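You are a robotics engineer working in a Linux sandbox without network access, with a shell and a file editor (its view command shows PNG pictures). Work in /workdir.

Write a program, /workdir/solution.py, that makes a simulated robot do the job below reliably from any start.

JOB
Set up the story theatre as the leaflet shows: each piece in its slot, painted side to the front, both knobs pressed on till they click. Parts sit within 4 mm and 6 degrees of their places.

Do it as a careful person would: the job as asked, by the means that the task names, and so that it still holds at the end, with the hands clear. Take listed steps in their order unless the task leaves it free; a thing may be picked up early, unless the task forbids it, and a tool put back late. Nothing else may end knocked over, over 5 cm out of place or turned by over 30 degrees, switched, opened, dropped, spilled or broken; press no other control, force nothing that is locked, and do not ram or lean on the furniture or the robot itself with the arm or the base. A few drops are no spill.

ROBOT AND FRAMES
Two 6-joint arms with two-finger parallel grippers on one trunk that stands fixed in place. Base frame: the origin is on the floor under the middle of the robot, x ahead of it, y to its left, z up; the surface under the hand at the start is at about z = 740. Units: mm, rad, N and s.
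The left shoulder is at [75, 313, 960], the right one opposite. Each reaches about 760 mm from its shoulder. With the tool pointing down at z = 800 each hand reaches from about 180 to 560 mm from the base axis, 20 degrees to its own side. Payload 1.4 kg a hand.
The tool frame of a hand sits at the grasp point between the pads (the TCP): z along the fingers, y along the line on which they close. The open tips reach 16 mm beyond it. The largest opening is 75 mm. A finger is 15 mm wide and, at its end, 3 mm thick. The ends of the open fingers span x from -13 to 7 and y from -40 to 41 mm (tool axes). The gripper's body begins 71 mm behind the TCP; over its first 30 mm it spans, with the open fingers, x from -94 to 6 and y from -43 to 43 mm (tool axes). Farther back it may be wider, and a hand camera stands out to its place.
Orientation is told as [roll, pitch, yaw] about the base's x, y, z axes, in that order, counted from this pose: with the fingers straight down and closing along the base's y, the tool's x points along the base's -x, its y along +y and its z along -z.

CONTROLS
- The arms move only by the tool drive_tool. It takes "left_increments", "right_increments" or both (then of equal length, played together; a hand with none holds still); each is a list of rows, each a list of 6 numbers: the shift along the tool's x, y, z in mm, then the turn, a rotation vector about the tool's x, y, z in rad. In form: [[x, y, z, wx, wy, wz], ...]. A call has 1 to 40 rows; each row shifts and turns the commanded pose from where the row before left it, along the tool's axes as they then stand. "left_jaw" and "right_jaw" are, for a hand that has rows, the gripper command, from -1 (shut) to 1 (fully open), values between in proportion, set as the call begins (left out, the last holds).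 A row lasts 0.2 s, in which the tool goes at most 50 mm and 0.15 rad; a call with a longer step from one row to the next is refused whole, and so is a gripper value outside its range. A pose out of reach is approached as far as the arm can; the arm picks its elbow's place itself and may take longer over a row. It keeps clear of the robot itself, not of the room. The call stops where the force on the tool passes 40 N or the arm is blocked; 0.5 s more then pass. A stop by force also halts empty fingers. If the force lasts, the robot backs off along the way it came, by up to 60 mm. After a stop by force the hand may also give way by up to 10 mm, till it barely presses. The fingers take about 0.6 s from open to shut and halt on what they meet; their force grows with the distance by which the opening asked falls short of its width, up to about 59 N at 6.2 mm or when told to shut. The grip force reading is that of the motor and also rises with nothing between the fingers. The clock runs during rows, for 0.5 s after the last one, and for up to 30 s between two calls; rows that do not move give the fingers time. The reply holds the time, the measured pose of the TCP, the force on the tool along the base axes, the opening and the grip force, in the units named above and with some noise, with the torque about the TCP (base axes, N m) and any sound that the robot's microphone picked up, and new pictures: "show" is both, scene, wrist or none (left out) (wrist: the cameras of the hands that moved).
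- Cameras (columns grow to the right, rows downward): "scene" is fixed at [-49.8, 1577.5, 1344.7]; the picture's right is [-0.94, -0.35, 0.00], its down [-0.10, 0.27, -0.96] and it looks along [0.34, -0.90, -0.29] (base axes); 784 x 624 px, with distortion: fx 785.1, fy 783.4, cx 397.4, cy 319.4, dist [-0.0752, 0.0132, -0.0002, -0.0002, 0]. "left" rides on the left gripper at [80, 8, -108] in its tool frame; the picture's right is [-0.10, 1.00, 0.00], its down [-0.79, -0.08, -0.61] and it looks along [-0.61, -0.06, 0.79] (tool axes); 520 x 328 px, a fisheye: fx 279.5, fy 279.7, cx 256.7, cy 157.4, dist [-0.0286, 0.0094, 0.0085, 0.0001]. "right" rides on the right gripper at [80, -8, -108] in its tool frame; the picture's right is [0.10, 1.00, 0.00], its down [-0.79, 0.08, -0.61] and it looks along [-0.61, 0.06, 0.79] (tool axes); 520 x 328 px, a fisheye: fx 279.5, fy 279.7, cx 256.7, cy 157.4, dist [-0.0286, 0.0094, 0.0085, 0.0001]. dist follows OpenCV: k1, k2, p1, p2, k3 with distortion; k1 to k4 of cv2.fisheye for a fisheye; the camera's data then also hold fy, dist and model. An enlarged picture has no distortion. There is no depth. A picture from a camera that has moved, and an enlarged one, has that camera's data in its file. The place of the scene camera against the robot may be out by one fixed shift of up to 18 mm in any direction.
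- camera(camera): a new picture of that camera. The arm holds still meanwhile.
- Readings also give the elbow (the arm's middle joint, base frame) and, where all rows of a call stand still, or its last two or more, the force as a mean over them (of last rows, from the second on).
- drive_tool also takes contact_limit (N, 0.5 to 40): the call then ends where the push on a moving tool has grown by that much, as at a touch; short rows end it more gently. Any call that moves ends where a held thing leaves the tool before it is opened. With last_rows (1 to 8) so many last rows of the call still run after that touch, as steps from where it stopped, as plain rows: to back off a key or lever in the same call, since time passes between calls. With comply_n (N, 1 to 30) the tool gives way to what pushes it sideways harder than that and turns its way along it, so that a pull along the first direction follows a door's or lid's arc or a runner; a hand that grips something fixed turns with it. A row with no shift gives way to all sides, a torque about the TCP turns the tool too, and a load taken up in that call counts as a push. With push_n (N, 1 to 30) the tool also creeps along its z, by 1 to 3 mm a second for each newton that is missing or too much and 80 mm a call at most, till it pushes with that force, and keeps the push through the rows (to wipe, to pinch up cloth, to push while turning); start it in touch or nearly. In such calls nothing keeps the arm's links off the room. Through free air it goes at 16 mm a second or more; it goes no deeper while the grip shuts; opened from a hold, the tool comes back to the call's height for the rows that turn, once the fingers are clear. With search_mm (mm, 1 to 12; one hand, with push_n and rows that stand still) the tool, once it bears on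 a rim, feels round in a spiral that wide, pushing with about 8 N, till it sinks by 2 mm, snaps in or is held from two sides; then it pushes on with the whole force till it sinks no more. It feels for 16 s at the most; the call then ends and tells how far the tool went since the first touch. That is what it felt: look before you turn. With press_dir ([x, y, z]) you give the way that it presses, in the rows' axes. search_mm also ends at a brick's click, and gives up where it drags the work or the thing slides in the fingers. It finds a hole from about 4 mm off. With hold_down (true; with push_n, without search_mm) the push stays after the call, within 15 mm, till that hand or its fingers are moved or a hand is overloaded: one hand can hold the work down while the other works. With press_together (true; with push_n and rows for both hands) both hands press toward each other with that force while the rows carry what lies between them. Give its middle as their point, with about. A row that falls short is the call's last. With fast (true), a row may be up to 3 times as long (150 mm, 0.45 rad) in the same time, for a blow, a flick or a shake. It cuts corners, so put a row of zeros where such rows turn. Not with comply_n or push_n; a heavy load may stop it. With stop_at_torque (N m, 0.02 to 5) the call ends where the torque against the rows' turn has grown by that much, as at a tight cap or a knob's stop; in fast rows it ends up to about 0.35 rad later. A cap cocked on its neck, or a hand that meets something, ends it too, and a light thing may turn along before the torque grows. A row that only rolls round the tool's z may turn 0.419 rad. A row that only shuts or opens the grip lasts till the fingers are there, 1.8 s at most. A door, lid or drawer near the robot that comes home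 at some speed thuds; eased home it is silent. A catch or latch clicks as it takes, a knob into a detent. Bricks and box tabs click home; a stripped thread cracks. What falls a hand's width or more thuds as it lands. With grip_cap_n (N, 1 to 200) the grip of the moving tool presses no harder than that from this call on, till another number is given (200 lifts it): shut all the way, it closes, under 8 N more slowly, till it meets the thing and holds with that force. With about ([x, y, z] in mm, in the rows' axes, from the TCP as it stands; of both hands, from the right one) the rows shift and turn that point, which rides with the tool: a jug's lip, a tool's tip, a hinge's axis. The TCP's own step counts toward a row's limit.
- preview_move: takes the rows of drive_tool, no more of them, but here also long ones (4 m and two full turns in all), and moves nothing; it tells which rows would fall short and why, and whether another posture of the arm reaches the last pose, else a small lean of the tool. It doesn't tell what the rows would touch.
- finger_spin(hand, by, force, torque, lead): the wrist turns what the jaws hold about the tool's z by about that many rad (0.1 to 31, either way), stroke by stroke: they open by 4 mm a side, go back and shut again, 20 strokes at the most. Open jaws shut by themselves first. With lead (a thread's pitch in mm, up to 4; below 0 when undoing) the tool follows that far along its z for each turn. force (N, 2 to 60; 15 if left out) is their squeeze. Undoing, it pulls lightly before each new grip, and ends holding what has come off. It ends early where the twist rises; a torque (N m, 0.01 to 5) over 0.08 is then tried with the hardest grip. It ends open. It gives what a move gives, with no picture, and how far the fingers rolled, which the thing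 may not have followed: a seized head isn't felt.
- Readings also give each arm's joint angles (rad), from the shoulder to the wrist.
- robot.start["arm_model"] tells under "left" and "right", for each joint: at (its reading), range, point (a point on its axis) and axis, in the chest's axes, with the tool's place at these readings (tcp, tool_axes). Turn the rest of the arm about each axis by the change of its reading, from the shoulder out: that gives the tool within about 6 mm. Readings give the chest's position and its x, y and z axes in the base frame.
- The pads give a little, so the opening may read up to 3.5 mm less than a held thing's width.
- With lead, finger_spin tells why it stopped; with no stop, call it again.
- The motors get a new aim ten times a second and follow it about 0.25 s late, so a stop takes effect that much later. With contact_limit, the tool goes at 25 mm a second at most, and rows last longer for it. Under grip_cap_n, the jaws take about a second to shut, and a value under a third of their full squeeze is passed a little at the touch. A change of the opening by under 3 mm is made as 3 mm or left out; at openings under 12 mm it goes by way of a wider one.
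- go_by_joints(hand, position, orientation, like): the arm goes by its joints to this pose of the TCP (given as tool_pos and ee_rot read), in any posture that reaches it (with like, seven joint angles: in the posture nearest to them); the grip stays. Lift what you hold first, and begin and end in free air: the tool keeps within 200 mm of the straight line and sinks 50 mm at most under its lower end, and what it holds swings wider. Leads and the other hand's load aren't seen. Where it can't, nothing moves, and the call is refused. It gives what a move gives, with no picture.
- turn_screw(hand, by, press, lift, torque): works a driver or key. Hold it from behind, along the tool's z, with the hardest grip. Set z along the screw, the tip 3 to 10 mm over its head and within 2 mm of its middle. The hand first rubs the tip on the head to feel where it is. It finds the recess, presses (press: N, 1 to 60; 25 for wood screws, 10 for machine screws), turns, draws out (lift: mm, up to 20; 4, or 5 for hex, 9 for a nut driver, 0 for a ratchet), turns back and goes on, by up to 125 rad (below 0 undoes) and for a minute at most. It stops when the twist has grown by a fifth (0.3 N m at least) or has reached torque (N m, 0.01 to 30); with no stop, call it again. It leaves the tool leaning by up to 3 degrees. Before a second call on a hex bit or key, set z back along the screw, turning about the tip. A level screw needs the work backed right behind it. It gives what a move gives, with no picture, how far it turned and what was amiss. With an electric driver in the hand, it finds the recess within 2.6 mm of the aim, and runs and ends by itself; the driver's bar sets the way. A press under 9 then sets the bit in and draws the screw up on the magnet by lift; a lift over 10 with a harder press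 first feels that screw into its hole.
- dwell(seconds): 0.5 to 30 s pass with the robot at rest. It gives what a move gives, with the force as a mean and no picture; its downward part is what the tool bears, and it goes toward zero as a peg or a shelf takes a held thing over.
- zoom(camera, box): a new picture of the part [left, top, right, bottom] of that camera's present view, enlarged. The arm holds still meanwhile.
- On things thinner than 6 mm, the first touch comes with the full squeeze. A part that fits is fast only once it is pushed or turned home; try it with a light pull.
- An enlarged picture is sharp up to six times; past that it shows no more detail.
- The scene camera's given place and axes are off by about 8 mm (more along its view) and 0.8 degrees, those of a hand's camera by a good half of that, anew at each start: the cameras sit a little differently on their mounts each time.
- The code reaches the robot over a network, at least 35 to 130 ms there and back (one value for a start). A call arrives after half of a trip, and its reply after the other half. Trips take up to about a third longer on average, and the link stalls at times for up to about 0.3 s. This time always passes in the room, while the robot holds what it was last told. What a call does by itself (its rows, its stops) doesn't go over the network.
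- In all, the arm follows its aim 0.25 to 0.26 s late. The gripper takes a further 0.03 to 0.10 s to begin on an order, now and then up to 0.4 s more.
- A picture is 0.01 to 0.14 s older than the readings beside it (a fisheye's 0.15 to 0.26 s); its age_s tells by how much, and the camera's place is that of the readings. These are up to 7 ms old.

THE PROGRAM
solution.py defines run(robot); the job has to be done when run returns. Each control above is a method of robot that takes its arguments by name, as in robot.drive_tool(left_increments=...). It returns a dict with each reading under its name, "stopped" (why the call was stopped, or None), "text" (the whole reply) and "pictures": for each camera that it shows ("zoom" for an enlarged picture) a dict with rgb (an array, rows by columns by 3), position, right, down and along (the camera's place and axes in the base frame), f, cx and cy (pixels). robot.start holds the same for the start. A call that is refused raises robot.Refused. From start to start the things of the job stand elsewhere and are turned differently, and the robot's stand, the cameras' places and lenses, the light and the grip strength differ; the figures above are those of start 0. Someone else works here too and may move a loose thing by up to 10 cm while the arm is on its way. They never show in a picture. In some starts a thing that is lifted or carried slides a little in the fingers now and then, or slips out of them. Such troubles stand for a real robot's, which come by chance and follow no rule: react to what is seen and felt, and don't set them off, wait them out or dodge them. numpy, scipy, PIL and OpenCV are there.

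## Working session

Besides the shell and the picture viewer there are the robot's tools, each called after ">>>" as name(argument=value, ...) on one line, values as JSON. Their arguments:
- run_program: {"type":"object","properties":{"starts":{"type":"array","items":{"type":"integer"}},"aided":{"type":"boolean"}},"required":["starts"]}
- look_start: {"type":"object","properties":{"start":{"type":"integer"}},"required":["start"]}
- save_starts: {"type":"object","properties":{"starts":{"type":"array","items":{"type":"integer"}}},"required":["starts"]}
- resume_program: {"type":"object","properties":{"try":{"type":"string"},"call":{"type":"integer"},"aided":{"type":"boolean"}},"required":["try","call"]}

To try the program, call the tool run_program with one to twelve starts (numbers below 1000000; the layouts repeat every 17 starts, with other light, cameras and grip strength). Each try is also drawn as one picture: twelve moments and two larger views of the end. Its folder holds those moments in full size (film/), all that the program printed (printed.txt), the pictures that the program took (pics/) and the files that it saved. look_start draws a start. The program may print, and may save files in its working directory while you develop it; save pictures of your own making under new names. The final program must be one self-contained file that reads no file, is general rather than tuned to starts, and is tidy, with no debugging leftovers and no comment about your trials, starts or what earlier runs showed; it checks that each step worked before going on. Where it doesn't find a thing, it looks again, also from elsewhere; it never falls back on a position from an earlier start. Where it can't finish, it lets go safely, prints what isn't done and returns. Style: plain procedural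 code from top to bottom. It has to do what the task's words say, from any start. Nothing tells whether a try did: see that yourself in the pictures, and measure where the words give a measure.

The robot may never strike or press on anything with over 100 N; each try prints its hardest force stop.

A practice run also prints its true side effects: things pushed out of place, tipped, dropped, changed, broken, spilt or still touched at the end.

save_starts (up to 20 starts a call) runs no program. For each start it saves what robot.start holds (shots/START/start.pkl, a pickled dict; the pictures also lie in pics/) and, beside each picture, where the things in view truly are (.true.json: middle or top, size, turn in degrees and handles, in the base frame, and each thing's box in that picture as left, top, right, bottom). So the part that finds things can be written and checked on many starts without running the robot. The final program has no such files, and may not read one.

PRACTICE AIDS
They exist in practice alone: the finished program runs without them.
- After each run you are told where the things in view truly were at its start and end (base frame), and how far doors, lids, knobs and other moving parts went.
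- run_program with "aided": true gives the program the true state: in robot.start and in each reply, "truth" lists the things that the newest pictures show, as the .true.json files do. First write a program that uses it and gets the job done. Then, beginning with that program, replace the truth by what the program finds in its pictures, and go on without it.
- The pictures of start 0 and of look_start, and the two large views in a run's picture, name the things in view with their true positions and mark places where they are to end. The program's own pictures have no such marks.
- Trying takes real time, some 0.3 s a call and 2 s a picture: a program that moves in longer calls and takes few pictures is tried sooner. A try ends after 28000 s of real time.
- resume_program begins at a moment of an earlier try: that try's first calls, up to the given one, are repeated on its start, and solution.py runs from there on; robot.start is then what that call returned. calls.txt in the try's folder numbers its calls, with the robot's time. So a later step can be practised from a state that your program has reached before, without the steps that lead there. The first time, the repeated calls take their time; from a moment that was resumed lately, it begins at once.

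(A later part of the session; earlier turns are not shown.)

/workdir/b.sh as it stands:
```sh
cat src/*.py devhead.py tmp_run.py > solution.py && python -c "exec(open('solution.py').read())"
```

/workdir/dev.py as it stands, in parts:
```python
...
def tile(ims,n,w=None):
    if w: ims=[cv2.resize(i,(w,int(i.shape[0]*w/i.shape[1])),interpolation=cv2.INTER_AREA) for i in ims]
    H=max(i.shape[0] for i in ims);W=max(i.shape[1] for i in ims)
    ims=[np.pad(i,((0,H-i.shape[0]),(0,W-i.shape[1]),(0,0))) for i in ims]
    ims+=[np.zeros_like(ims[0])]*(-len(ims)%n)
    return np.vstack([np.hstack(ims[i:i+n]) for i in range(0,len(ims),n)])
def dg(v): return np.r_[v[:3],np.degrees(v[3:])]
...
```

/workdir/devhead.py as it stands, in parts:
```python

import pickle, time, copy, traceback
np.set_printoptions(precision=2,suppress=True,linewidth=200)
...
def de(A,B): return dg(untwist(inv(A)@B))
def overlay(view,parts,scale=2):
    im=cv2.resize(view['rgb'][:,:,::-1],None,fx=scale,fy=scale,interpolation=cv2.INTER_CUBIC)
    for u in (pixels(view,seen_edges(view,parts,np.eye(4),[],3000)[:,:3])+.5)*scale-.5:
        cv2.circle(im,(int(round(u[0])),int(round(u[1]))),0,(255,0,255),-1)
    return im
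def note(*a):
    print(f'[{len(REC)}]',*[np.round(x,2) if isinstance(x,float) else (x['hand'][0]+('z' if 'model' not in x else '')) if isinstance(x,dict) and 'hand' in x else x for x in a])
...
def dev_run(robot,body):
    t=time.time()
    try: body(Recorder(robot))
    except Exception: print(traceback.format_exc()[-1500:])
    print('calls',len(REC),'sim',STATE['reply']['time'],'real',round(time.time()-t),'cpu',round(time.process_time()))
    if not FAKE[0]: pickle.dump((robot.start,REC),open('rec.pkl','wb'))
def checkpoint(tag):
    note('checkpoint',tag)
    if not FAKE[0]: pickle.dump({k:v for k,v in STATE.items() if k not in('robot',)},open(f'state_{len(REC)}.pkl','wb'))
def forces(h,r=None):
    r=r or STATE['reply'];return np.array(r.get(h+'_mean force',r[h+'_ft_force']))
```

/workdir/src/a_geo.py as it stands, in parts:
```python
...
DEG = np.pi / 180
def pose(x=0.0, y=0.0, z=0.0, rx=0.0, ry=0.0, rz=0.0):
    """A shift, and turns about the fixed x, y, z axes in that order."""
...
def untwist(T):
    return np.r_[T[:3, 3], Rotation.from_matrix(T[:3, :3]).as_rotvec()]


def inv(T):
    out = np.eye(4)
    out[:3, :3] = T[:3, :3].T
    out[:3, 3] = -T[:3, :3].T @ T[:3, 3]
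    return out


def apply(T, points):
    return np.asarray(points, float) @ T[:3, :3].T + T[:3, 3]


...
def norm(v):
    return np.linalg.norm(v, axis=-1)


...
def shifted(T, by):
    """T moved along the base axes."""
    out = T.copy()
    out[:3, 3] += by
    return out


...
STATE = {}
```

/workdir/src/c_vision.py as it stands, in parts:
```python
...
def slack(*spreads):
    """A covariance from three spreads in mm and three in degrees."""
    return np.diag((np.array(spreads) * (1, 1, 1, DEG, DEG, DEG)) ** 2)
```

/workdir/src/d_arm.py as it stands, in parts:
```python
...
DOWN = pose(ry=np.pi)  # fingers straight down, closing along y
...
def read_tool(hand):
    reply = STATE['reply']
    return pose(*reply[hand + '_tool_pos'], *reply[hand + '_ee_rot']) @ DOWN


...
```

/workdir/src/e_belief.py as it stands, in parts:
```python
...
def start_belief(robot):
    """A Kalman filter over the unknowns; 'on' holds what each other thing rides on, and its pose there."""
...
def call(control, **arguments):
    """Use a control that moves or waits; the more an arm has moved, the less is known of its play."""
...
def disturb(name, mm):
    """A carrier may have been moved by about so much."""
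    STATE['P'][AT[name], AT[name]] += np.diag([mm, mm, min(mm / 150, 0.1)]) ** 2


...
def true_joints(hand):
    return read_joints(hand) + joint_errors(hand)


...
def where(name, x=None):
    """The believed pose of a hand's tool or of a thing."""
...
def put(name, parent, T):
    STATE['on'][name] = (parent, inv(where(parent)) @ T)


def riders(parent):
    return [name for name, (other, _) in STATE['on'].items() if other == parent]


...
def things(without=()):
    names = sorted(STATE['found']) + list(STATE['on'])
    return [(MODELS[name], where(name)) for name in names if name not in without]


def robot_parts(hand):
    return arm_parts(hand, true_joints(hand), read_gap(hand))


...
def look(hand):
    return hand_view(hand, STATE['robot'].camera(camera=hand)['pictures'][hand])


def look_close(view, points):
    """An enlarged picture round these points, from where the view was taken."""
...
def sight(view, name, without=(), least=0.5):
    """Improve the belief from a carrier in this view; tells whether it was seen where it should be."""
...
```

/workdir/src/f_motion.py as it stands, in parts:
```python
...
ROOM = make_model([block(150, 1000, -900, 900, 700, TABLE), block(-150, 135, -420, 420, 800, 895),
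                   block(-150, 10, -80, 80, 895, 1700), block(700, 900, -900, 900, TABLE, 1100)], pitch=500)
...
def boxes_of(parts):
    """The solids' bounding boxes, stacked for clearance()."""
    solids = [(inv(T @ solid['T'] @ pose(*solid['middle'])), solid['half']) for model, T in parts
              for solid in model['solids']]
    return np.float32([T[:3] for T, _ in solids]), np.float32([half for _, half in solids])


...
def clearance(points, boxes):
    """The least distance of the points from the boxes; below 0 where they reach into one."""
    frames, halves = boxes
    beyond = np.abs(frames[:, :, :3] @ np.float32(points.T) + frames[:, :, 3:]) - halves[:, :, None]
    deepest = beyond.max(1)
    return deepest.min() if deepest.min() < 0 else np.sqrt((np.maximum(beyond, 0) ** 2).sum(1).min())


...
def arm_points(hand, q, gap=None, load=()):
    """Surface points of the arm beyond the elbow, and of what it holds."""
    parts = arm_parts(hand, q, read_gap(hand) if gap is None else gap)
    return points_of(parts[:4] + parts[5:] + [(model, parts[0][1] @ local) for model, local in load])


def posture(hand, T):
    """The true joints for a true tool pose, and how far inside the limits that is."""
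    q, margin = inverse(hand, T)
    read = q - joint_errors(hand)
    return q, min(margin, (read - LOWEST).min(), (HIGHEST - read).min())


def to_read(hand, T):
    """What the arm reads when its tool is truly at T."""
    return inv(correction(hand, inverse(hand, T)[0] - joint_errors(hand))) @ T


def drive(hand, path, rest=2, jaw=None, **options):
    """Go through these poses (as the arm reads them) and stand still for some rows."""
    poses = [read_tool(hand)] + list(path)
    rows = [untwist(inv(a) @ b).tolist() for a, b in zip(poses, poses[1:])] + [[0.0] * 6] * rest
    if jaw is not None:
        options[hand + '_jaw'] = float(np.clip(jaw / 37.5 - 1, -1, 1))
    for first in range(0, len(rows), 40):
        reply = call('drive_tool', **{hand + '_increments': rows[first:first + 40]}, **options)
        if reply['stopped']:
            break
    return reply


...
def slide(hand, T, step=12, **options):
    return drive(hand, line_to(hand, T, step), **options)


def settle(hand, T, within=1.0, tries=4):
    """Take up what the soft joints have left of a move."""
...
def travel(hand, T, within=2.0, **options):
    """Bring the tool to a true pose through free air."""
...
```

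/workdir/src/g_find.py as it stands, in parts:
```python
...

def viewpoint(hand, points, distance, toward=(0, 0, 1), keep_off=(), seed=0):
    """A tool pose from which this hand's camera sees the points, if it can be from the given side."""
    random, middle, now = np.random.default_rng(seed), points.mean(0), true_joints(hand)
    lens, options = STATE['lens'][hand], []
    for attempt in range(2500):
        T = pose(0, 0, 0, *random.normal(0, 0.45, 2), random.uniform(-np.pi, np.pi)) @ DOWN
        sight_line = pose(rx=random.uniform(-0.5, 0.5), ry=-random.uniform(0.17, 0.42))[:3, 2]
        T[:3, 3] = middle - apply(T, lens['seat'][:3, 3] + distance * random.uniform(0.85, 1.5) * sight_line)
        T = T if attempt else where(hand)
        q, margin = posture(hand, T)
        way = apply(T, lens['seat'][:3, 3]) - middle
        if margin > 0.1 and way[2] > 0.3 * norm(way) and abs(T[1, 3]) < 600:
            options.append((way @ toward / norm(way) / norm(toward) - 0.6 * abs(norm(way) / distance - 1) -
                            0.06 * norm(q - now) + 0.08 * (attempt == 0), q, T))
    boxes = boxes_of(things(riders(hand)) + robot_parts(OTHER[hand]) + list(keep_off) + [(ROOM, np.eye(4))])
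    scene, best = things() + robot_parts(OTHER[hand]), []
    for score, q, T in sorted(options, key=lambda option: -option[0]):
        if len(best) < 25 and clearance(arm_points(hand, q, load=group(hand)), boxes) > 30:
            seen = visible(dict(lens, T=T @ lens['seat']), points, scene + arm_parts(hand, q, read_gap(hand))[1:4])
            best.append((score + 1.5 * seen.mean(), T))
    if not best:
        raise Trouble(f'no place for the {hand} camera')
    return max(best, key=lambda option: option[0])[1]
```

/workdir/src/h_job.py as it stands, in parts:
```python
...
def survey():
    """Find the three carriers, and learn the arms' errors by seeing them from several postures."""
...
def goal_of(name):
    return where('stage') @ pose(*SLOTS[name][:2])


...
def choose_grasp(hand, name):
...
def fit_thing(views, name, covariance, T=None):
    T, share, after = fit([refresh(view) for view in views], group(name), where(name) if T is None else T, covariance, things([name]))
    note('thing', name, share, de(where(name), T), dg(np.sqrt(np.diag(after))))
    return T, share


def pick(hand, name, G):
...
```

View /workdir/v/a.png

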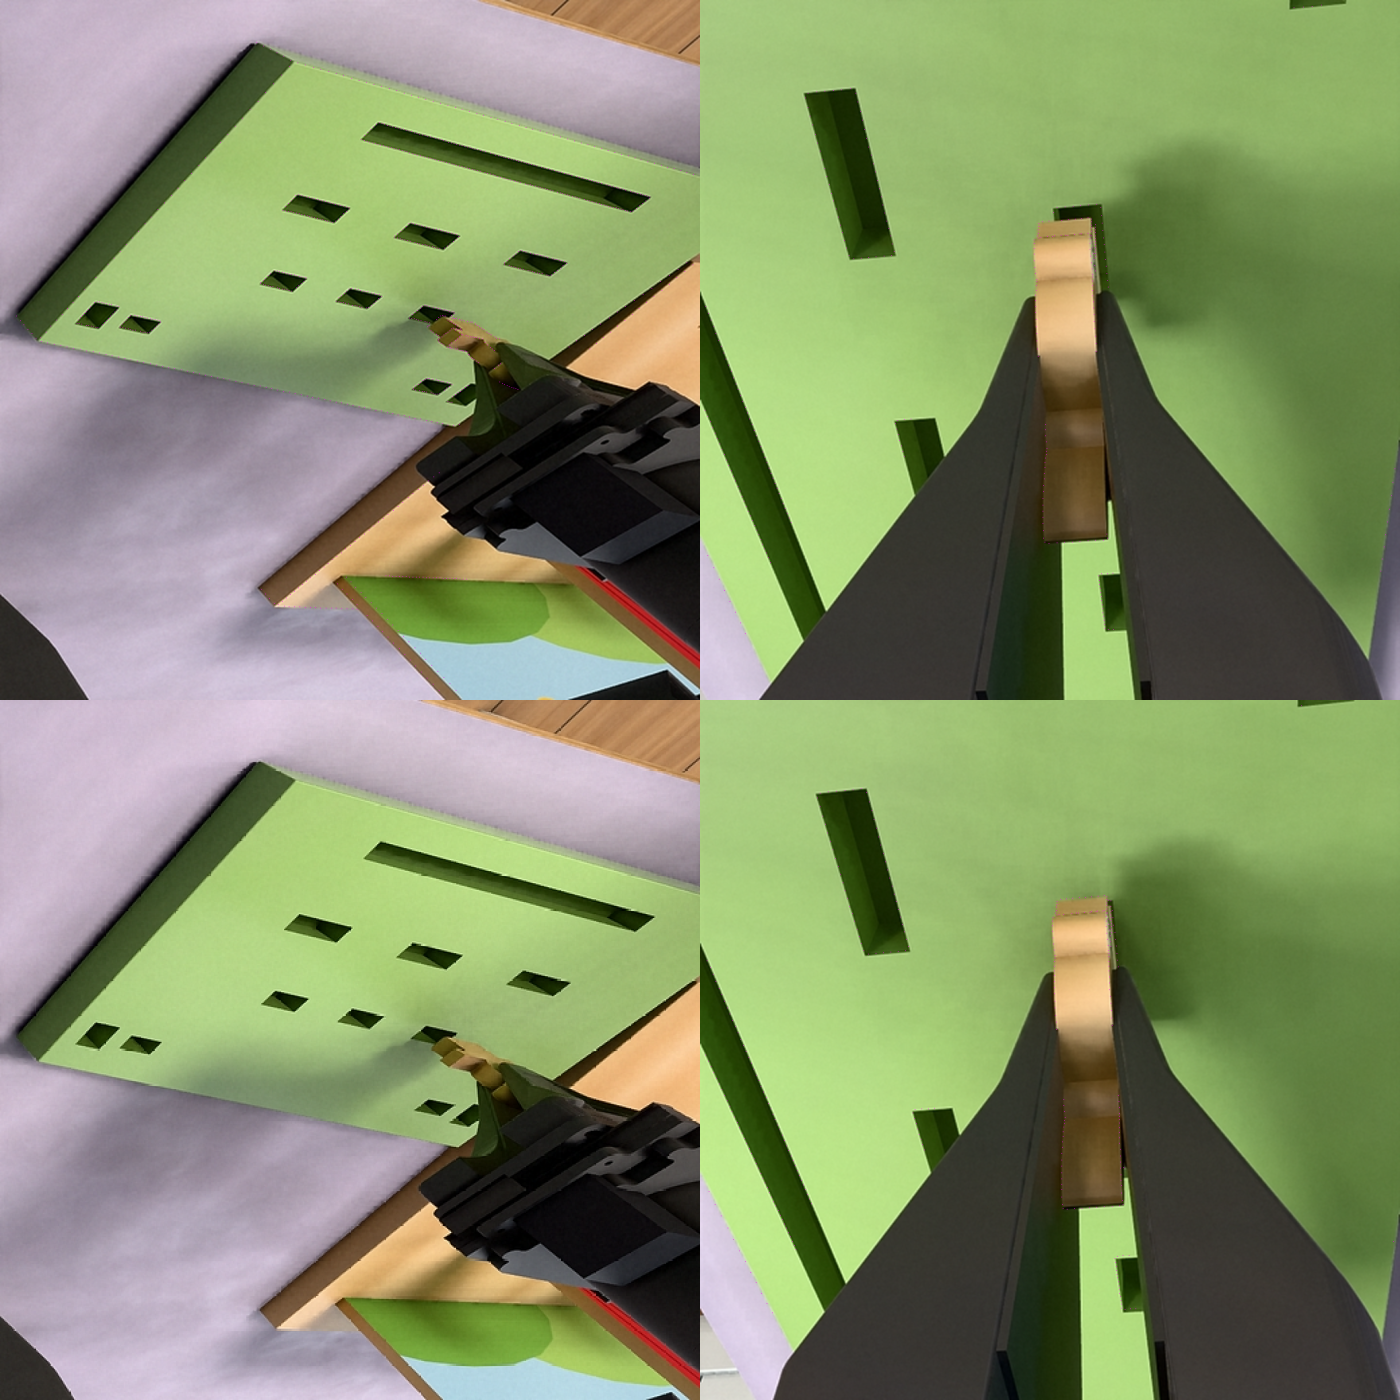

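```bash
cd /workdir && sed -i 's/sight_line = pose(rx=random.uniform(-0.5, 0.5)/sight_line = pose(rx=random.uniform(-0.3, 0.3)/' src/g_find.py && cat > tmp_run.py <<'E'
def body(robot):
    start_belief(robot);survey()
    name='hare';h='left'
    G=choose_grasp(h,name);pick(h,name,G)
    hover=lambda up,dx=0,dy=0:goal_of(name)@pose(dx,dy,up)@inv(STATE['on'][name][1])
    travel(h,shifted(hover(140),(40,-140,0)))
    pts=apply(where(name),[(x,4,z) for x in(-10,10) for z in(-12,-6,0)])
    travel('right',viewpoint('right',pts,130,(-1,-.3,0)),10)
    v=look('right');sight(v,'stage');z=look_close(v,pts);cv2.imwrite('tab.png',z['rgb'][:,:,::-1])
    travel('right',pose(300,-250,1000)@DOWN,10)
    travel(h,hover(35));sight(look(h),'stage');settle(h,hover(20))
    pts=apply(goal_of(name),[(x,4,z) for x in(-10,10) for z in(0,8,14,20,35)])
    travel('right',viewpoint('right',pts,190,goal_of(name)[:3,:3]@(0,1,.6)),10)
    V=[]
    for c in('right','left'):
        v=look(c);sight(v,'stage');z=look_close(v,apply(goal_of(name),[(x,y,zz) for x in(-30,30) for y in(-20,20) for zz in(0,60)]));sight(z,'stage');V.append(z)
    T,sh=fit_thing(V,name,slack(2,.5,2,1,2,1));put(name,h,T)
    cv2.imwrite('o.png',overlay(V[0],things()))
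    checkpoint('hover')
    e=lambda:de(goal_of(name),where(name))
    for dx,dy,mode in((0,0,0),(0,0,0),(1,0,0),(0,1,0),(0,0,1),(2,-2,1)):
        slide(h,hover(16,dx,dy),4,rest=5);settle(h,hover(15,dx,dy),.5,2);call('dwell',seconds=1);note('start',dx,dy,e())
        if mode==0:
            for k in range(2):
                r=drive(h,[],8,push_n=5);note('push',e(),forces(h),r['stopped'])
        else:
            r=drive(h,[],4,push_n=10,search_mm=4);note('search',e(),forces(h),r['stopped'],r['text'][:300])
        disturb('stage',.5);sight(look(h),'stage');note('seen',e())
        slide(h,shifted(where(h),(0,0,16-e()[2])),3)
        disturb('stage',.5);sight(look(h),'stage')
def run(robot): dev_run(robot,body)
E
sh b.sh
```

```text
(no output)
```

>>> run_program(starts=[16])

```text
start 16: the program ran to its end; ended at 186 s after 100 calls; force stops 0; side effects: theatre hare is still touched; picture: runs/009_start16/film.png
truly, at the start (base frame, mm): theatre stage middle [356.0, 142.0, 751.0], turned 90.0 degrees; toy sheep middle [321.0, 507.0, 767.0], turned -81.0 degrees; toy duck middle [333.0, 430.0, 766.0], turned -81.0 degrees; toy hare middle [345.0, 356.0, 773.0], turned -81.0 degrees; apple tree middle [389.0, 526.0, 797.0], turned -81.0 degrees; meadow gate middle [402.0, 442.0, 774.0], turned -81.0 degrees; toy barn middle [415.0, 358.0, 788.0], turned -81.0 degrees; meadow backdrop middle [560.0, 466.0, 812.0], turned -81.0 degrees; left stage curtain middle [474.0, 503.0, 810.0], turned -81.0 degrees; right stage curtain middle [489.0, 405.0, 810.0], turned -81.0 degrees; stage arch middle [484.0, -140.0, 766.0], turned 8.0 degrees; stage pillar middle [563.0, -205.0, 829.0], turned -82.0 degrees; stage pillar middle [573.0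, -284.0, 829.0], turned -82.0 degrees; round knob middle [424.0, -224.0, 757.0], turned -82.0 degrees; round knob middle [435.0, -303.0, 757.0], turned -82.0 degrees; scenery board middle [447.0, 449.0, 748.0], turned -81.0 degrees
truly, at the end (base frame, mm): theatre stage middle [356.0, 141.0, 751.0], turned 90.0 degrees; toy sheep middle [321.0, 507.0, 767.0], turned -81.0 degrees; toy duck middle [333.0, 430.0, 766.0], turned -81.0 degrees; toy hare middle [375.0, 191.0, 791.0], turned 89.0 degrees; apple tree middle [389.0, 526.0, 797.0], turned -81.0 degrees; meadow gate middle [402.0, 442.0, 774.0], turned -81.0 degrees; toy barn middle [415.0, 358.0, 788.0], turned -81.0 degrees; meadow backdrop middle [561.0, 466.0, 812.0], turned -81.0 degrees; left stage curtain middle [474.0, 503.0, 810.0], turned -81.0 degrees; right stage curtain middle [489.0, 405.0, 810.0], turned -81.0 degrees; stage arch middle [484.0, -140.0, 766.0], turned 8.0 degrees; stage pillar middle [563.0, -205.0, 829.0], turned -82.0 degrees; stage pillar middle [573.0, -284.0, 829.0], turned -82.0 degrees; round knob middle [424.0, -224.0, 757.0], turned -82.0 degrees; round knob middle [435.0, -303.0, 757.0], turned -82.0 degrees; scenery board middle [447.0, 449.0, 748.0], turned -81.0 degrees
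e 0.94
[48] thing hare 0.91 [-0.01 -0.61  0.89 -0.54 -0.48  0.59] [0.1  0.05 0.09 0.1  0.23 0.15]
[48] checkpoint hover
[52] start 0 0 [-0.66 -1.39 15.14 -0.06  0.22  0.  ]
[53] push [-0.24  0.17  0.63  0.29  0.01 -0.06] [-1.26 -0.34  2.89] None
[54] push [-0.31  0.11 -0.15  0.41 -0.1  -0.01] [-3.29  0.67  8.28] None
[55] sight l stage 0.97
[55] seen [-0.3  -0.36  0.56  0.3  -0.12  0.09]
[57] sight l stage 1.0
[61] start 0 0 [ 0.82  2.17 14.66  0.29 -0.08  0.02]
[62] push [ 0.89  1.21 11.46  0.07 -0.07  0.03] [ 0.26 -0.18  6.4 ] None
[63] push [ 0.5   1.39 11.56  0.06 -0.07  0.03] [ 1.6  -1.01  8.02] None
[64] sight l stage 0.99
[64] seen [ 0.66  1.4  12.37 -0.01 -0.05  0.08]
[66] sight l stage 1.0
[70] start 1 0 [ 0.55 -0.12 15.18 -0.02 -0.08 -0.06]
[71] push [ 0.34  0.   10.49 -0.25 -0.07 -0.12] [ 0.15 -0.22  4.98] None
[72] push [ 0.89 -0.13 -0.28 -0.13 -0.17 -0.12] [-0.87  0.44  5.11] None
[73] sight l stage 0.98
[73] seen [ 0.35 -0.06  0.29 -0.19 -0.13 -0.13]
[75] sight l stage 1.0
[79] start 0 1 [-0.53  0.69 16.47  0.05  0.04 -0.11]
[80] push [-0.55  1.31 11.39  0.33 -0.07 -0.12] [-1.3   1.15  5.74] None
[81] push [-0.37  1.33 11.49  0.34 -0.07 -0.12] [-0.07  0.24  7.87] None
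[82] sight l stage 1.0
[82] seen [-0.36  1.13 12.17  0.25 -0.05 -0.15]
[84] sight l stage 1.0
[88] start 0 0 [ 0.41 -0.64 16.21  0.03  0.03  0.2 ]
[89] search [ 0.94 -1.41  0.98  0.39 -1.8   0.37] [-1.46  0.2  10.03] stopped in row 4 (left hand): it sank and bears again, or is held from two sides; the commanded pose is now the measured one time: 156.9
left_tool_pos: [371.2, 184.1, 786.1]
left_ee_rot: [0.017, -0.005, -1.558]
left_ft_force: [-2.0, 1.4, 4.1]
left_mean force: [-1.46, 0.2, 10.03]
left_moment: [-0.08, 0.01, 0.0]
left_finger_gap: 7.3
left_grasp_force: 58.6
left_joint angles: [0.475, 0.525, 0.0, 1.983, 0.616, 1.574, -1.082]
l
[90] sight l stage 1.0
[90] seen [-0.34 -0.87  1.01  0.41 -1.76  0.25]
[92] sight l stage 1.0
[96] start 2 -2 [ 1.69 -2.62 14.93 -0.03  0.38  0.09]
[97] search [ 0.71 -2.31 10.82 -1.06  0.09 -0.13] [-1.1  -0.74 10.55] None time: 184.0
left_tool_pos: [371.9, 186.1, 797.1]
left_ee_rot: [0.044, -0.037, -1.566]
left_ft_force: [-3.7, 1.6, 12.0]
left_mean force: [-1.1, -0.74, 10.55]
left_moment: [0.01, -0.02, -0.05]
left_finger_gap: 7.3
left_grasp_force: 58.9
left_joint angles: [0.461, 0.469, 0.0, 2.014, 0.606, 1.559, -1.10
[98] sight l stage 0.99
[98] seen [ 1.17 -2.38 12.25 -1.2   0.07 -0.25]
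[100] sight l stage 0.99
calls 100 sim 185.7 real 242 cpu 8
```

```bash
cd /workdir && python - <<'E'
exec(open('dev.py').read())
d='runs/009_start16/'
cv2.imwrite('v/a.png',tile([cv2.imread(d+f) for f in('tab.png','o.png')],2,700))
st,REC=pickle.load(open(d+'rec.pkl','rb'))
for i in (88,96): print(REC[i][2]['text'][-600:],REC[i][2].keys())
E
```

```text
e: [0.1, -0.8, 0.3]
right_mean force: [-0.42, -0.45, 2.19]
right_moment: [0.01, -0.01, -0.01]
right_finger_gap: 75.0
right_grasp_force: 0.1
right_joint angles: [0.171, 0.072, 0.0, 1.688, 1.375, 1.581, 0.162]
right_elbow: [98.0, -293.0, 1222.9]
left joints allow a turn about the tool's z of: [0.873, -3.316]
the left tool went since the first touch: [2.0, -1.0, -11.5]
chest position: [-0.2, -0.0, 960.0]
chest axes: [[1.0, 0.0, 0.0001], [0.0, 1.0, 0.0], [-0.0001, 0.0, 1.0]]
stopped in row 4 (left hand): it sank and bears again, or is held from two sides; the commanded pose is now the measured one dict_keys(['stopped', 'text', 'time', 'left_tool_pos', 'left_ee_rot', 'left_ft_force', 'left_mean force', 'left_moment', 'left_finger_gap', 'left_grasp_force', 'left_joint angles', 'left_elbow', 'right_tool_pos', 'right_ee_rot', 'right_ft_force', 'right_mean force', 'right_moment', 'right_finger_gap', 'right_grasp_force', 'right_joint angles', 'right_elbow', "left joints allow a turn about the tool's z of", 'the left tool went since the first touch', 'chest position', 'chest axes', 'stopped in row 4 (left hand)', 'pictures'])
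bow: [184.8, 237.8, 1196.0]
right_tool_pos: [304.6, -252.2, 995.8]
right_ee_rot: [-0.009, -0.009, 0.009]
right_ft_force: [-0.6, -0.4, -0.7]
right_mean force: [-0.4, -0.25, 0.05]
right_moment: [0.01, -0.01, -0.02]
right_finger_gap: 75.0
right_grasp_force: 0.0
right_joint angles: [0.171, 0.072, 0.0, 1.688, 1.375, 1.581, 0.162]
right_elbow: [98.0, -293.0, 1222.9]
left joints allow a turn about the tool's z of: [0.873, -3.316]
the left tool went since the first touch: [-0.1, 0.3, -0.1]
chest position: [-0.2, -0.1, 960.0]
chest axes: [[1.0, 0.0, 0.0002], [0.0, 1.0, 0.0001], [-0.0002, -0.0001, 1.0]] dict_keys(['stopped', 'text', 'time', 'left_tool_pos', 'left_ee_rot', 'left_ft_force', 'left_mean force', 'left_moment', 'left_finger_gap', 'left_grasp_force', 'left_joint angles', 'left_elbow', 'right_tool_pos', 'right_ee_rot', 'right_ft_force', 'right_mean force', 'right_moment', 'right_finger_gap', 'right_grasp_force', 'right_joint angles', 'right_elbow', "left joints allow a turn about the tool's z of", 'the left tool went since the first touch', 'chest position', 'chest axes', 'pictures'])
```

View /workdir/v/a.png

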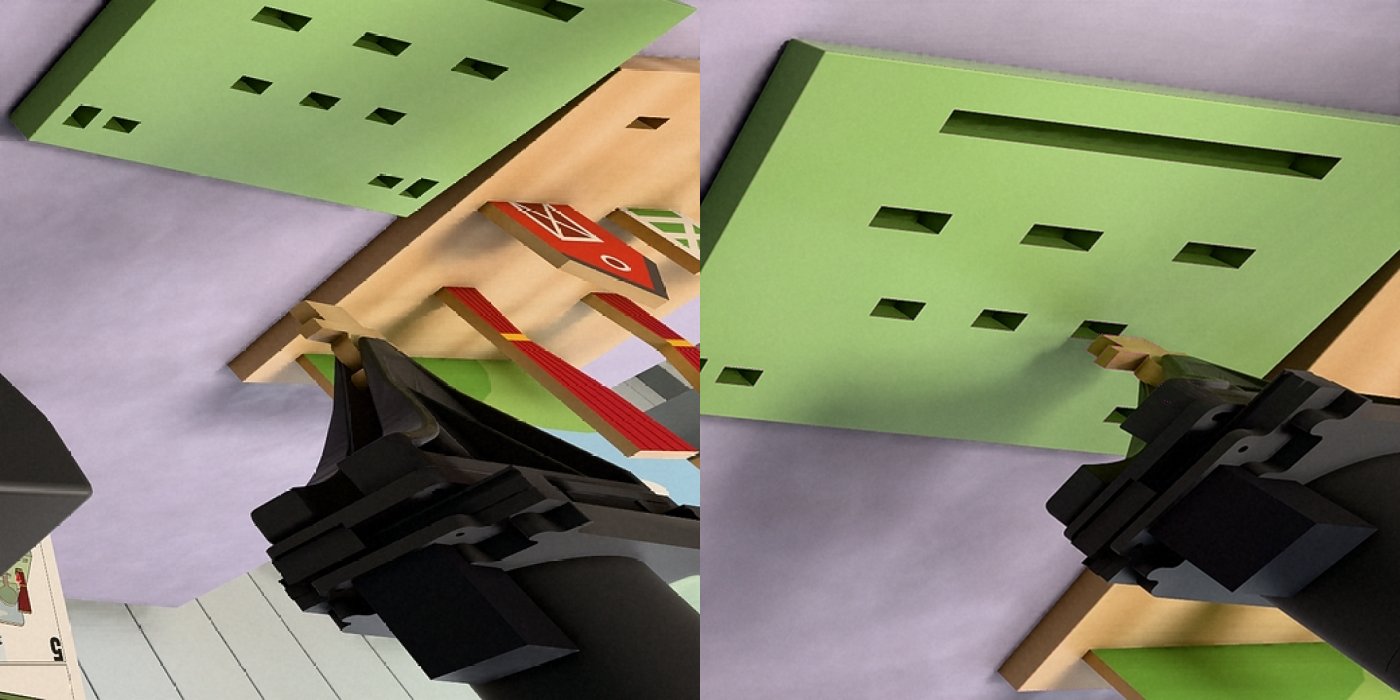

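```bash
cd /workdir && cat >> dev.py <<'E'
class Replay:
    """Gives the recorded replies of a run, in order."""
    class Refused(Exception): pass
    def __init__(s,d,at=0):
        s.start,s.rec=pickle.load(open(d+'/rec.pkl','rb'));s.i=at;s.d=d
        fs=[f for f in sorted(glob.glob(d+'/pics/*.png'),key=lambda f:int(f.split('/')[-1].split('_')[0])) if not f.split('/')[-1].startswith('000_')]
        s.file={};k=len(fs)-sum(len(r[2].get('pictures',{})) for r in s.rec)
        for i,r in enumerate(s.rec):
            for c in r[2].get('pictures',{}): s.file[i,c]=fs[k];k+=1
    def get(s,i):
        r=dict(s.rec[i][2]);r['pictures']={c:dict(p,rgb=cv2.imread(s.file[i,c])[:,:,::-1].copy()) for c,p in r.get('pictures',{}).items()};return r
    def __getattr__(s,n):
        def f(**k):
            assert s.rec[s.i][0]==n,(s.i,n,s.rec[s.i][0]);s.i+=1;return s.get(s.i-1)
        return f
def load_state(d,n):
    STATE.clear();STATE.update(pickle.load(open(f'{d}/state_{n}.pkl','rb')));STATE['robot']=Replay(d,n)
def pic(d,*calls,w=None,n=3,out='v/a.png'):
    R=Replay(d);cv2.imwrite(out,tile([p['rgb'][:,:,::-1] for i in calls for p in R.get(i-1)['pictures'].values()],n,w))
E
cat > t2.py <<'E'
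exec(open('dev.py').read())
load_state('runs/009_start16',48)
pts=apply(goal_of('hare'),[(x,4,z) for x in(-10,10) for z in(0,8,14,20,35)])
src=open('src/g_find.py').read();src=src[src.index('def viewpoint'):]
src=src.replace("    if not best:","    print(len(options),[round(b[0],2) for b in best]);print([round(clearance(arm_points(hand,q),boxes)) for _,q,T in sorted(options,key=lambda o:-o[0])[:40]])\n    if not best:")
exec(src)
t=time.time();T=viewpoint('right',pts,190,goal_of('hare')[:3,:3]@(0,1,.6));print(time.time()-t,dg(untwist(T@DOWN)),pts.mean(0))
R=STATE['robot']
for i in range(34,48):
    r=R.rec[i];print(i+1,r[0],r[1] if r[0]!='drive_tool' else (list(r[1])[0],r[2]['right_tool_pos']),[ (p['f'],p['position']) for p in r[2]['pictures'].values()])
E
python t2.py
```

```text
365 [np.float64(0.41)]
[-37, -19, -36, -40, -39, -37, -37, -30, -40, -34, -40, -38, -16, -35, -31, -39, -32, -37, -39, -38, -40, -39, -32, -39, -39, -40, -35, -47, -40, -40, -19, -39, -35, -37, -20, -23, -12, -39, -38, -39]
0.3094463348388672 [ 299.37 -251.1   999.38   -0.5     0.65    1.14] [359.14 191.91 777.4 ]
35 drive_tool ('right_increments', [296.8, -379.1, 1005.3]) []
36 camera {'camera': 'right'} [(279.5, array([ 216.2, -400.1, 1109.9]))]
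37 zoom {'camera': 'right', 'box': [420, 156, 520, 256]} [(617.0, array([ 216.2, -400.1, 1109.9]))]
38 drive_tool ('right_increments', [304.6, -252.3, 995.7]) []
39 drive_tool ('left_increments', [304.7, -252.4, 995.7]) []
40 drive_tool ('left_increments', [304.7, -252.4, 995.7]) []
41 camera {'camera': 'left'} [(279.5, array([374.9, 266.4, 927.2]))]
42 drive_tool ('left_increments', [304.7, -252.4, 995.7]) []
43 drive_tool ('left_increments', [304.7, -252.4, 995.6]) []
44 drive_tool ('right_increments', [304.7, -252.4, 995.6]) []
45 camera {'camera': 'right'} [(279.5, array([ 224.8, -260.2, 1102.4]))]
46 zoom {'camera': 'right', 'box': [420, 88, 520, 188]} [(660.1, array([ 224.8, -260.2, 1102.4]))]
47 camera {'camera': 'left'} [(279.5, array([374.4, 266.9, 912.5]))]
48 zoom {'camera': 'left', 'box': [150, 46, 341, 236]} [(682.6, array([374.4, 266.9, 912.5]))]
```

```bash
cd /workdir && cat >> t2.py <<'E'
src=src.replace("    if not best:","""    import collections;C=collections.Counter()
    for _,q,T in options:
        P=arm_points(hand,q);c=[clearance(P,boxes_of([p])) for p in robot_parts('left')+[(ROOM,np.eye(4))]]+[clearance(P,boxes_of(things()))];C[tuple(np.flatnonzero(np.array(c)<30).tolist())]+=1
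    print(C.most_common(12));print(np.array([dg(untwist(T@DOWN)) for _,q,T in options[:8]]))
    if not best:""")
exec(src);viewpoint('right',pts,190,goal_of('hare')[:3,:3]@(0,1,.6))
E
python t2.py | tail -10
```

```text
[-37, -19, -36, -40, -39, -37, -37, -30, -40, -34, -40, -38, -16, -35, -31, -39, -32, -37, -39, -38, -40, -39, -32, -39, -39, -40, -35, -47, -40, -40, -19, -39, -35, -37, -20, -23, -12, -39, -38, -39]
[((0, 1, 2, 3, 5, 6), 70), ((0, 1, 2, 3, 5, 6, 8), 70), ((1, 2, 3, 5, 6), 50), ((0, 1, 3, 5, 6), 16), ((1, 3, 4, 5, 6, 7), 13), ((0, 1, 3, 4, 5, 6), 11), ((1, 2, 3, 6), 11), ((1, 4, 5, 6, 7), 9), ((4, 7), 8), ((0, 1, 2, 3, 4, 5, 6), 7), ((1, 3, 5, 6), 6), ((1, 3, 5, 6, 7), 5)]
[[ 299.37 -251.1   999.38   -0.5     0.65    1.14]
 [ 341.66  182.16  860.38   -0.31  -23.82  154.21]
 [ 404.87  135.71  893.91   39.87    7.11  -43.52]
 [ 308.    117.63  912.21   25.71  -15.67    3.56]
 [ 261.02  187.53  894.62   10.46  -29.96   71.82]
 [ 329.16  167.02  840.88   18.28  -27.42  127.12]
 [ 322.97  103.97  837.59   21.4   -55.08   87.74]
 [ 329.43   99.29  886.15   27.06  -37.38  119.79]]
```

```bash
cd /workdir && python - <<'E'
s=open('src/g_find.py').read()
s=s[:s.index('def viewpoint')]+'''def viewpoint(hand, points, distance, toward=(0, 0, 1), keep_off=(), seed=0):
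    """A tool pose from which this hand's camera sees the points, if it can be from that side and distance."""
    random, middle, now = np.random.default_rng(seed), points.mean(0), true_joints(hand)
    lens, toward, poses, options = STATE['lens'][hand], np.array(toward) / norm(toward), [where(hand)], []
    for way in toward + random.normal(0, 0.6, (2500, 3)):
        sight_line = pose(rx=random.uniform(-0.25, 0.25), ry=-random.uniform(0.17, 0.42))
        T = pose(ry=math.atan2(norm(way[:2]), way[2]), rz=math.atan2(way[1], way[0])) @ \\
            pose(z=distance * random.uniform(0.95, 1.5) ** 2, rz=random.uniform(-np.pi, np.pi)) @ DOWN @ sight_line.T
        poses.append(shifted(T @ pose(*-lens['seat'][:3, 3]), middle))
    for T in poses:
        q, margin = posture(hand, T)
        way = apply(T, lens['seat'][:3, 3]) - middle
        aside = 1 - (T[:3, :3] @ lens['seat'][:3, 2]) @ -way / norm(way)
        if margin > 0.1 and way[2] > 0.25 * norm(way) and abs(T[1, 3]) < 600:
            options.append((way @ toward / norm(way) - 0.7 * abs(math.log(norm(way) / distance)) - aside -
                            0.06 * norm(q - now) + 0.08 * (T is poses[0]), q, T))
'''+s[s.index("    boxes = boxes_of(things(riders(hand))"):]
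open('src/g_find.py','w').write(s)
E
cat >> devhead.py <<'E'
def resume(robot,d,n):
    STATE.update(pickle.load(open(glob.glob(f'/workdir/runs/{d}*/state_{n}.pkl')[0],'rb')));STATE['robot']=robot
    if 'left_tool_pos' in robot.start: STATE['reply']=robot.start
    call('dwell',seconds=.5)
E
sed -i 's/^import pickle, time/import glob, pickle, time/' devhead.py
cat > tmp_run.py <<'E'
def body(robot):
    resume(robot,'009',48);h='left';name='hare'
    e=lambda:de(goal_of(name),where(name))
    def hold(tag,n=6):
        out=[e()]
        for i in range(n): call('dwell',seconds=.7);out.append(e())
        o=np.array(out);print(tag,'\n x',o[:,0],'\n y',o[:,1],'\n z',o[:,2])
    hold('rest',3)
    def step(v,n=1): call('drive_tool',left_increments=[[*(read_tool(h)[:3,:3].T@goal_of(name)[:3,:3]@np.array(v)/n),0,0,0]]*n)
    step((2,0,0));hold('x+2');step((0,2,0));hold('y+2');step((0,0,30),3);hold('z+30');step((0,0,-30),3);hold('z-30')
    step((0,-.7,0));hold('y-.7',4)
    T=to_read(h,goal_of(name)@pose(0,0,20)@inv(STATE['on'][name][1]))
    r=call('go_by_joints',hand=h,position=T[:3,3].tolist(),orientation=Rotation.from_matrix((T@inv(DOWN))[:3,:3]).as_euler('xyz').tolist());print(r['text'][:80],r['text'][-200:]);hold('abs 0,0,20')
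def run(robot): dev_run(robot,body)
E
sh b.sh; python t2.py 2>&1| head -3
```

```text
335 [np.float64(1.4), np.float64(1.37), np.float64(1.36), np.float64(1.35), np.float64(1.35), np.float64(1.34), np.float64(1.33), np.float64(1.32), np.float64(1.28), np.float64(1.27), np.float64(1.21), np.float64(1.2), np.float64(-0.14), np.float64(0.87), np.float64(1.16), np.float64(0.97), np.float64(0.39), np.float64(0.32), np.float64(0.5)]
[-39, -34, -39, -37, -39, -34, -23, -18, 5, -38, -38, -40, -46, -19, -47, -40, -12, -14, -28, -26, -38, -36, -39, -14, -24, -20, -44, -47, -36, -19, -28, -19, -35, -40, -37, -14, -19, -24, -38, -45]
0.3731226921081543 [251.1   44.54 914.66  48.33  -0.3  -31.  ] [359.14 191.91 777.4 ]
```

>>> resume_program(try="009_start16", call=48)

```text
start 16: the program ran to its end; ended at 143 s after 44 calls; force stops 0; side effects: theatre hare is still touched; picture: runs/010_start16/film.png
truly, at the start (base frame, mm): theatre stage middle [356.0, 142.0, 751.0], turned 90.0 degrees; toy sheep middle [321.0, 507.0, 767.0], turned -81.0 degrees; toy duck middle [333.0, 430.0, 766.0], turned -81.0 degrees; toy hare middle [345.0, 356.0, 773.0], turned -81.0 degrees; apple tree middle [389.0, 526.0, 797.0], turned -81.0 degrees; meadow gate middle [402.0, 442.0, 774.0], turned -81.0 degrees; toy barn middle [415.0, 358.0, 788.0], turned -81.0 degrees; meadow backdrop middle [560.0, 466.0, 812.0], turned -81.0 degrees; left stage curtain middle [474.0, 503.0, 810.0], turned -81.0 degrees; right stage curtain middle [489.0, 405.0, 810.0], turned -81.0 degrees; stage arch middle [484.0, -140.0, 766.0], turned 8.0 degrees; stage pillar middle [563.0, -205.0, 829.0], turned -82.0 degrees; stage pillar middle [573.0, -284.0, 829.0], turned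 -82.0 degrees; round knob middle [424.0, -224.0, 757.0], turned -82.0 degrees; round knob middle [435.0, -303.0, 757.0], turned -82.0 degrees; scenery board middle [447.0, 449.0, 748.0], turned -81.0 degrees
truly, at the end (base frame, mm): theatre stage middle [356.0, 142.0, 751.0], turned 90.0 degrees; toy sheep middle [321.0, 507.0, 767.0], turned -81.0 degrees; toy duck middle [333.0, 430.0, 766.0], turned -81.0 degrees; toy hare middle [374.0, 189.0, 800.0], turned 90.0 degrees; apple tree middle [389.0, 526.0, 797.0], turned -81.0 degrees; meadow gate middle [402.0, 442.0, 774.0], turned -81.0 degrees; toy barn middle [415.0, 358.0, 788.0], turned -81.0 degrees; meadow backdrop middle [561.0, 466.0, 812.0], turned -81.0 degrees; left stage curtain middle [474.0, 503.0, 810.0], turned -81.0 degrees; right stage curtain middle [489.0, 405.0, 810.0], turned -81.0 degrees; stage arch middle [484.0, -140.0, 766.0], turned 8.0 degrees; stage pillar middle [563.0, -205.0, 829.0], turned -82.0 degrees; stage pillar middle [573.0, -284.0, 829.0], turned -82.0 degrees; round knob middle [424.0, -224.0, 757.0], turned -82.0 degrees; round knob middle [435.0, -303.0, 757.0], turned -82.0 degrees; scenery board middle [447.0, 449.0, 748.0], turned -81.0 degrees
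rest 
 x [-0.75 -0.75 -0.75 -0.75] 
 y [-1.04 -1.04 -1.04 -1.04] 
 z [20.95 20.95 20.95 20.96]
x+2 
 x [1.85 1.75 1.75 1.75 1.75 1.76 1.76] 
 y [-0.04 -0.32 -0.32 -0.22 -0.22 -0.21 -0.21] 
 z [19.68 19.26 19.26 19.27 19.27 19.17 19.17]
y+2 
 x [2.62 2.61 2.61 2.61 2.61 2.61 2.61] 
 y [2.77 2.78 2.78 2.78 2.78 2.79 2.79] 
 z [18.32 18.3  18.3  18.3  18.3  18.31 18.31]
z+30 
 x [1.09 2.2  2.2  2.2  2.2  2.2  2.2 ] 
 y [0.38 1.62 1.62 1.62 1.62 1.62 1.62] 
 z [46.67 47.12 47.12 47.12 47.12 47.12 47.12]
z-30 
 x [2.71 2.34 2.34 2.34 2.34 2.34 2.34] 
 y [3.11 1.53 1.53 1.53 1.53 1.53 1.53] 
 z [21.35 20.9  20.91 20.91 20.91 20.91 20.91]
y-.7 
 x [2.34 2.34 2.34 2.34 2.34] 
 y [1.53 1.54 1.54 1.54 1.54] 
 z [20.91 20.91 20.91 20.91 20.91]
time: 135.3
left_tool_pos: [372.7, 185.5, 806.3]
left_ee_rot: [0.038, -0.035, -1 ht_joint angles: [0.171, 0.073, 0.0, 1.688, 1.375, 1.581, 0.164]
right_elbow: [99.0, -293.1, 1223.0]
chest position: [-0.1, -0.0, 960.0]
chest axes: [[1.0, 0.0, 0.0], [0.0, 1.0, 0.0], [0.0, 0.0, 1.0]]
abs 0,0,20 
 x [-0.02  0.5   0.5   0.5   0.5   0.5   0.5 ] 
 y [-1.76 -0.87 -0.87 -0.87 -0.87 -0.87 -0.87] 
 z [20.55 20.71 20.71 20.71 20.71 20.71 20.71]
calls 44 sim 143.3 real 61 cpu 1
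```

```bash
cd /workdir
cat > tmp_run.py <<'E'
def body(robot):
    resume(robot,'009',48);h='left';name='hare'
    e=lambda:de(goal_of(name),where(name))
    def P(s,th,ph,dx,dy,dz):
        V=np.array([s[0]*10,s[1]*4,-12.])
        return goal_of(name)@pose(*(V+(-s[0]*dx,-s[1]*dy,12+dz)))@pose(rx=-s[1]*th*DEG,ry=s[0]*ph*DEG)@pose(*-V)@inv(STATE['on'][name][1])
    def rep(tag,s):
        V=np.array([s[0]*10,s[1]*4,-12.]);print(tag,'V',(apply(inv(goal_of(name))@where(name),V)-V-(0,0,12))*(-s[0],-s[1],1),'rot',e()[3:],'F',forces(h),STATE['reply']['stopped'])
    def run_(s,keys,**k):
        path=[]
        for (a,_),(b,n) in zip(keys,keys[1:]):
            path+=[P(s,*(np.array(a)+(np.array(b)-a)*i/n)) for i in range(1,n+1)]
        first=P(s,*keys[0][0]);path=[read_tool(h)@inv(first)@p for p in path]
        return drive(h,path,0,press_dir=(where(h)[:3,:3].T@(0,0,-1)).tolist(),**k)
    for s,multi,dx,dy in(((1,1),1,3,3),((1,-1),0,3,3),((-1,1),0,4.5,4.5),((-1,-1),0,1.5,1.5)):
        slide(h,P(s,12,8,dx,dy,3),6,rest=5);sight(look(h),'stage');rep('start',s)
        K=[((12,8,3,3,3),0),((12,8,3,3,3),6),((12,8,-3,-3,3),6),((12,8,-3,-3,3),3),((0,0,-3,-3,3),10),((0,0,0,0,3),4),((0,0,0,0,3),8)]
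        if multi:
            for a,b in zip(K,K[1:]): run_(s,[a,b],push_n=4);rep(str(b[0]),s)
        else: run_(s,K,push_n=4);rep('all',s)
        disturb('stage',1);sight(look(h),'stage');rep('seen',s)
        slide(h,shifted(where(h),(0,0,18-e()[2])),3)
def run(robot): dev_run(robot,body)
E
sh b.sh
```

```text
(no output)
```

>>> resume_program(try="009_start16", call=48)

```text
start 16: the program ran to its end; ended at 149 s after 26 calls; force stops 0; side effects: theatre hare is still touched; picture: runs/011_start16/film.png
truly, at the start (base frame, mm): theatre stage middle [356.0, 142.0, 751.0], turned 90.0 degrees; toy sheep middle [321.0, 507.0, 767.0], turned -81.0 degrees; toy duck middle [333.0, 430.0, 766.0], turned -81.0 degrees; toy hare middle [345.0, 356.0, 773.0], turned -81.0 degrees; apple tree middle [389.0, 526.0, 797.0], turned -81.0 degrees; meadow gate middle [402.0, 442.0, 774.0], turned -81.0 degrees; toy barn middle [415.0, 358.0, 788.0], turned -81.0 degrees; meadow backdrop middle [560.0, 466.0, 812.0], turned -81.0 degrees; left stage curtain middle [474.0, 503.0, 810.0], turned -81.0 degrees; right stage curtain middle [489.0, 405.0, 810.0], turned -81.0 degrees; stage arch middle [484.0, -140.0, 766.0], turned 8.0 degrees; stage pillar middle [563.0, -205.0, 829.0], turned -82.0 degrees; stage pillar middle [573.0, -284.0, 829.0], turned -82.0 degrees; round knob middle [424.0, -224.0, 757.0], turned -82.0 degrees; round knob middle [435.0, -303.0, 757.0], turned -82.0 degrees; scenery board middle [447.0, 449.0, 748.0], turned -81.0 degrees
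truly, at the end (base frame, mm): theatre stage middle [356.0, 141.0, 751.0], turned 90.0 degrees; toy sheep middle [321.0, 507.0, 767.0], turned -81.0 degrees; toy duck middle [333.0, 430.0, 766.0], turned -81.0 degrees; toy hare middle [373.0, 188.0, 791.0], turned 89.0 degrees; apple tree middle [389.0, 526.0, 797.0], turned -81.0 degrees; meadow gate middle [402.0, 442.0, 774.0], turned -81.0 degrees; toy barn middle [415.0, 358.0, 788.0], turned -81.0 degrees; meadow backdrop middle [561.0, 466.0, 812.0], turned -81.0 degrees; left stage curtain middle [474.0, 503.0, 810.0], turned -81.0 degrees; right stage curtain middle [489.0, 405.0, 810.0], turned -81.0 degrees; stage arch middle [484.0, -140.0, 766.0], turned 8.0 degrees; stage pillar middle [563.0, -205.0, 829.0], turned -82.0 degrees; stage pillar middle [573.0, -284.0, 829.0], turned -82.0 degrees; round knob middle [424.0, -224.0, 757.0], turned -82.0 degrees; round knob middle [435.0, -303.0, 757.0], turned -82.0 degrees; scenery board middle [447.0, 449.0, 748.0], turned -81.0 degrees
[3] sight l stage 0.99
start V [-0.76 -3.56  0.18] rot [-10.46   7.59   1.05] F [ 2.66 -2.85  2.23] None
(12, 8, 3, 3, 3) V [-0.34 -3.48  0.05] rot [-10.56   7.72   0.96] F [ 0.43 -1.66  7.43] None
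(12, 8, -3, -3, 3) V [-1.27 -3.79 -0.57] rot [-11.78   8.8    0.83] F [ 1.  -2.   7.4] None
(12, 8, -3, -3, 3) V [-1.35 -3.68 -0.58] rot [-11.76   8.82   0.71] F [ 1.67 -2.97  7.4 ] None
(0, 0, -3, -3, 3) V [-0.22 -3.98  0.08] rot [ 0.3   1.47 -0.14] F [-3.8  2.   4.8] None
(0, 0, 0, 0, 3) V [-0.38 -3.51  0.05] rot [ 0.94  0.91 -0.29] F [-4.9  1.8  5.8] None
(0, 0, 0, 0, 3) V [-0.59 -3.54 -0.11] rot [ 0.99  0.91 -0.29] F [-3.74  1.76  6.86] None
[10] sight l stage 1.0
seen V [-0.93 -2.5   0.55] rot [ 0.82  0.91 -0.13] F [-3.74  1.76  6.86] None
[13] sight l stage 1.0
start V [ 4.54 -2.35  4.72] rot [10.98  7.65 -0.9 ] F [-2.82  0.11  1.78] None
all V [ 3.05 -1.18  0.43] rot [ 0.15  0.29 -0.58] F [ 3.01 -1.99  7.51] None
[15] sight l stage 0.98
seen V [ 2.54 -0.18  0.55] rot [ 0.24  0.22 -0.61] F [ 3.01 -1.99  7.51] None
[18] sight l stage 1.0
start V [6.95 1.87 1.86] rot [-11.29  -8.58  -0.85] F [ 2.22 -0.62 -2.44] None
all V [ 6.21  3.6  -0.67] rot [-0.78 -1.48  0.7 ] F [-2.72 -0.26  7.23] None
[20] sight l stage 0.98
seen V [5.48 4.27 0.33] rot [-0.97 -1.49  0.59] F [-2.72 -0.26  7.23] None
[23] sight l stage 1.0
start V [ 0.65 -2.29  2.95] rot [11.63 -6.84  0.52] F [-5.48  3.44  1.15] None
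all V [ -0.01  -2.26 -12.02] rot [ 0.  -0.7  0.3] F [ 2.67 -3.03  7.7 ] None
[25] sight l stage 0.98
seen V [ -0.17  -0.77 -11.57] rot [ 0.07 -0.84  0.13] F [ 2.67 -3.03  7.7 ] None
calls 26 sim 148.7 real 95 cpu 1
```

```bash
cd /workdir && python - <<'E'
s=open('tmp_run.py').read()
s=s[:s.index('    for s,multi')]+'''    for s,multi,th,ph,pn,I,dx,dy in(((1,1),1,18,12,1.5,8,3.5,3.5),((-1,-1),1,18,12,1.5,8,3.5,3.5),((1,-1),0,18,12,1.5,8,3.5,3.5),((-1,1),0,18,12,1.5,8,3.5,3.5),((1,1),0,12,8,1,10,3,3),((-1,-1),0,12,8,1,10,3,3)):
        slide(h,P(s,th,ph,dx,dy,6),8,rest=4);sight(look(h),'stage');rep('tilted',s)
        for k in range(2): slide(h,P(s,th,ph,dx,dy,2),4,rest=4)
        rep('start',s)
        K=[((th,ph,3,3,3),0),((th,ph,3,3,3),8),((th,ph,-I,-I,3),8),((th,ph,-I,-I,3),2),((0,0,-I/2,-I/2,3),10),((0,0,0,0,3),4),((0,0,0,0,3),6)]
        if multi:
            for a,b in zip(K,K[1:]): run_(s,[a,b],push_n=pn);rep(str(b[0]),s)
        else: run_(s,K,push_n=pn);rep('all',s)
        drive(h,[],8,push_n=5,press_dir=(where(h)[:3,:3].T@(0,0,-1)).tolist())
        disturb('stage',1);sight(look(h),'stage');rep('seen',s)
        slide(h,shifted(where(h),(0,0,18-e()[2])),3)
def run(robot): dev_run(robot,body)
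'''
open('tmp_run.py','w').write(s)
E
sh b.sh
```

```text
(no output)
```

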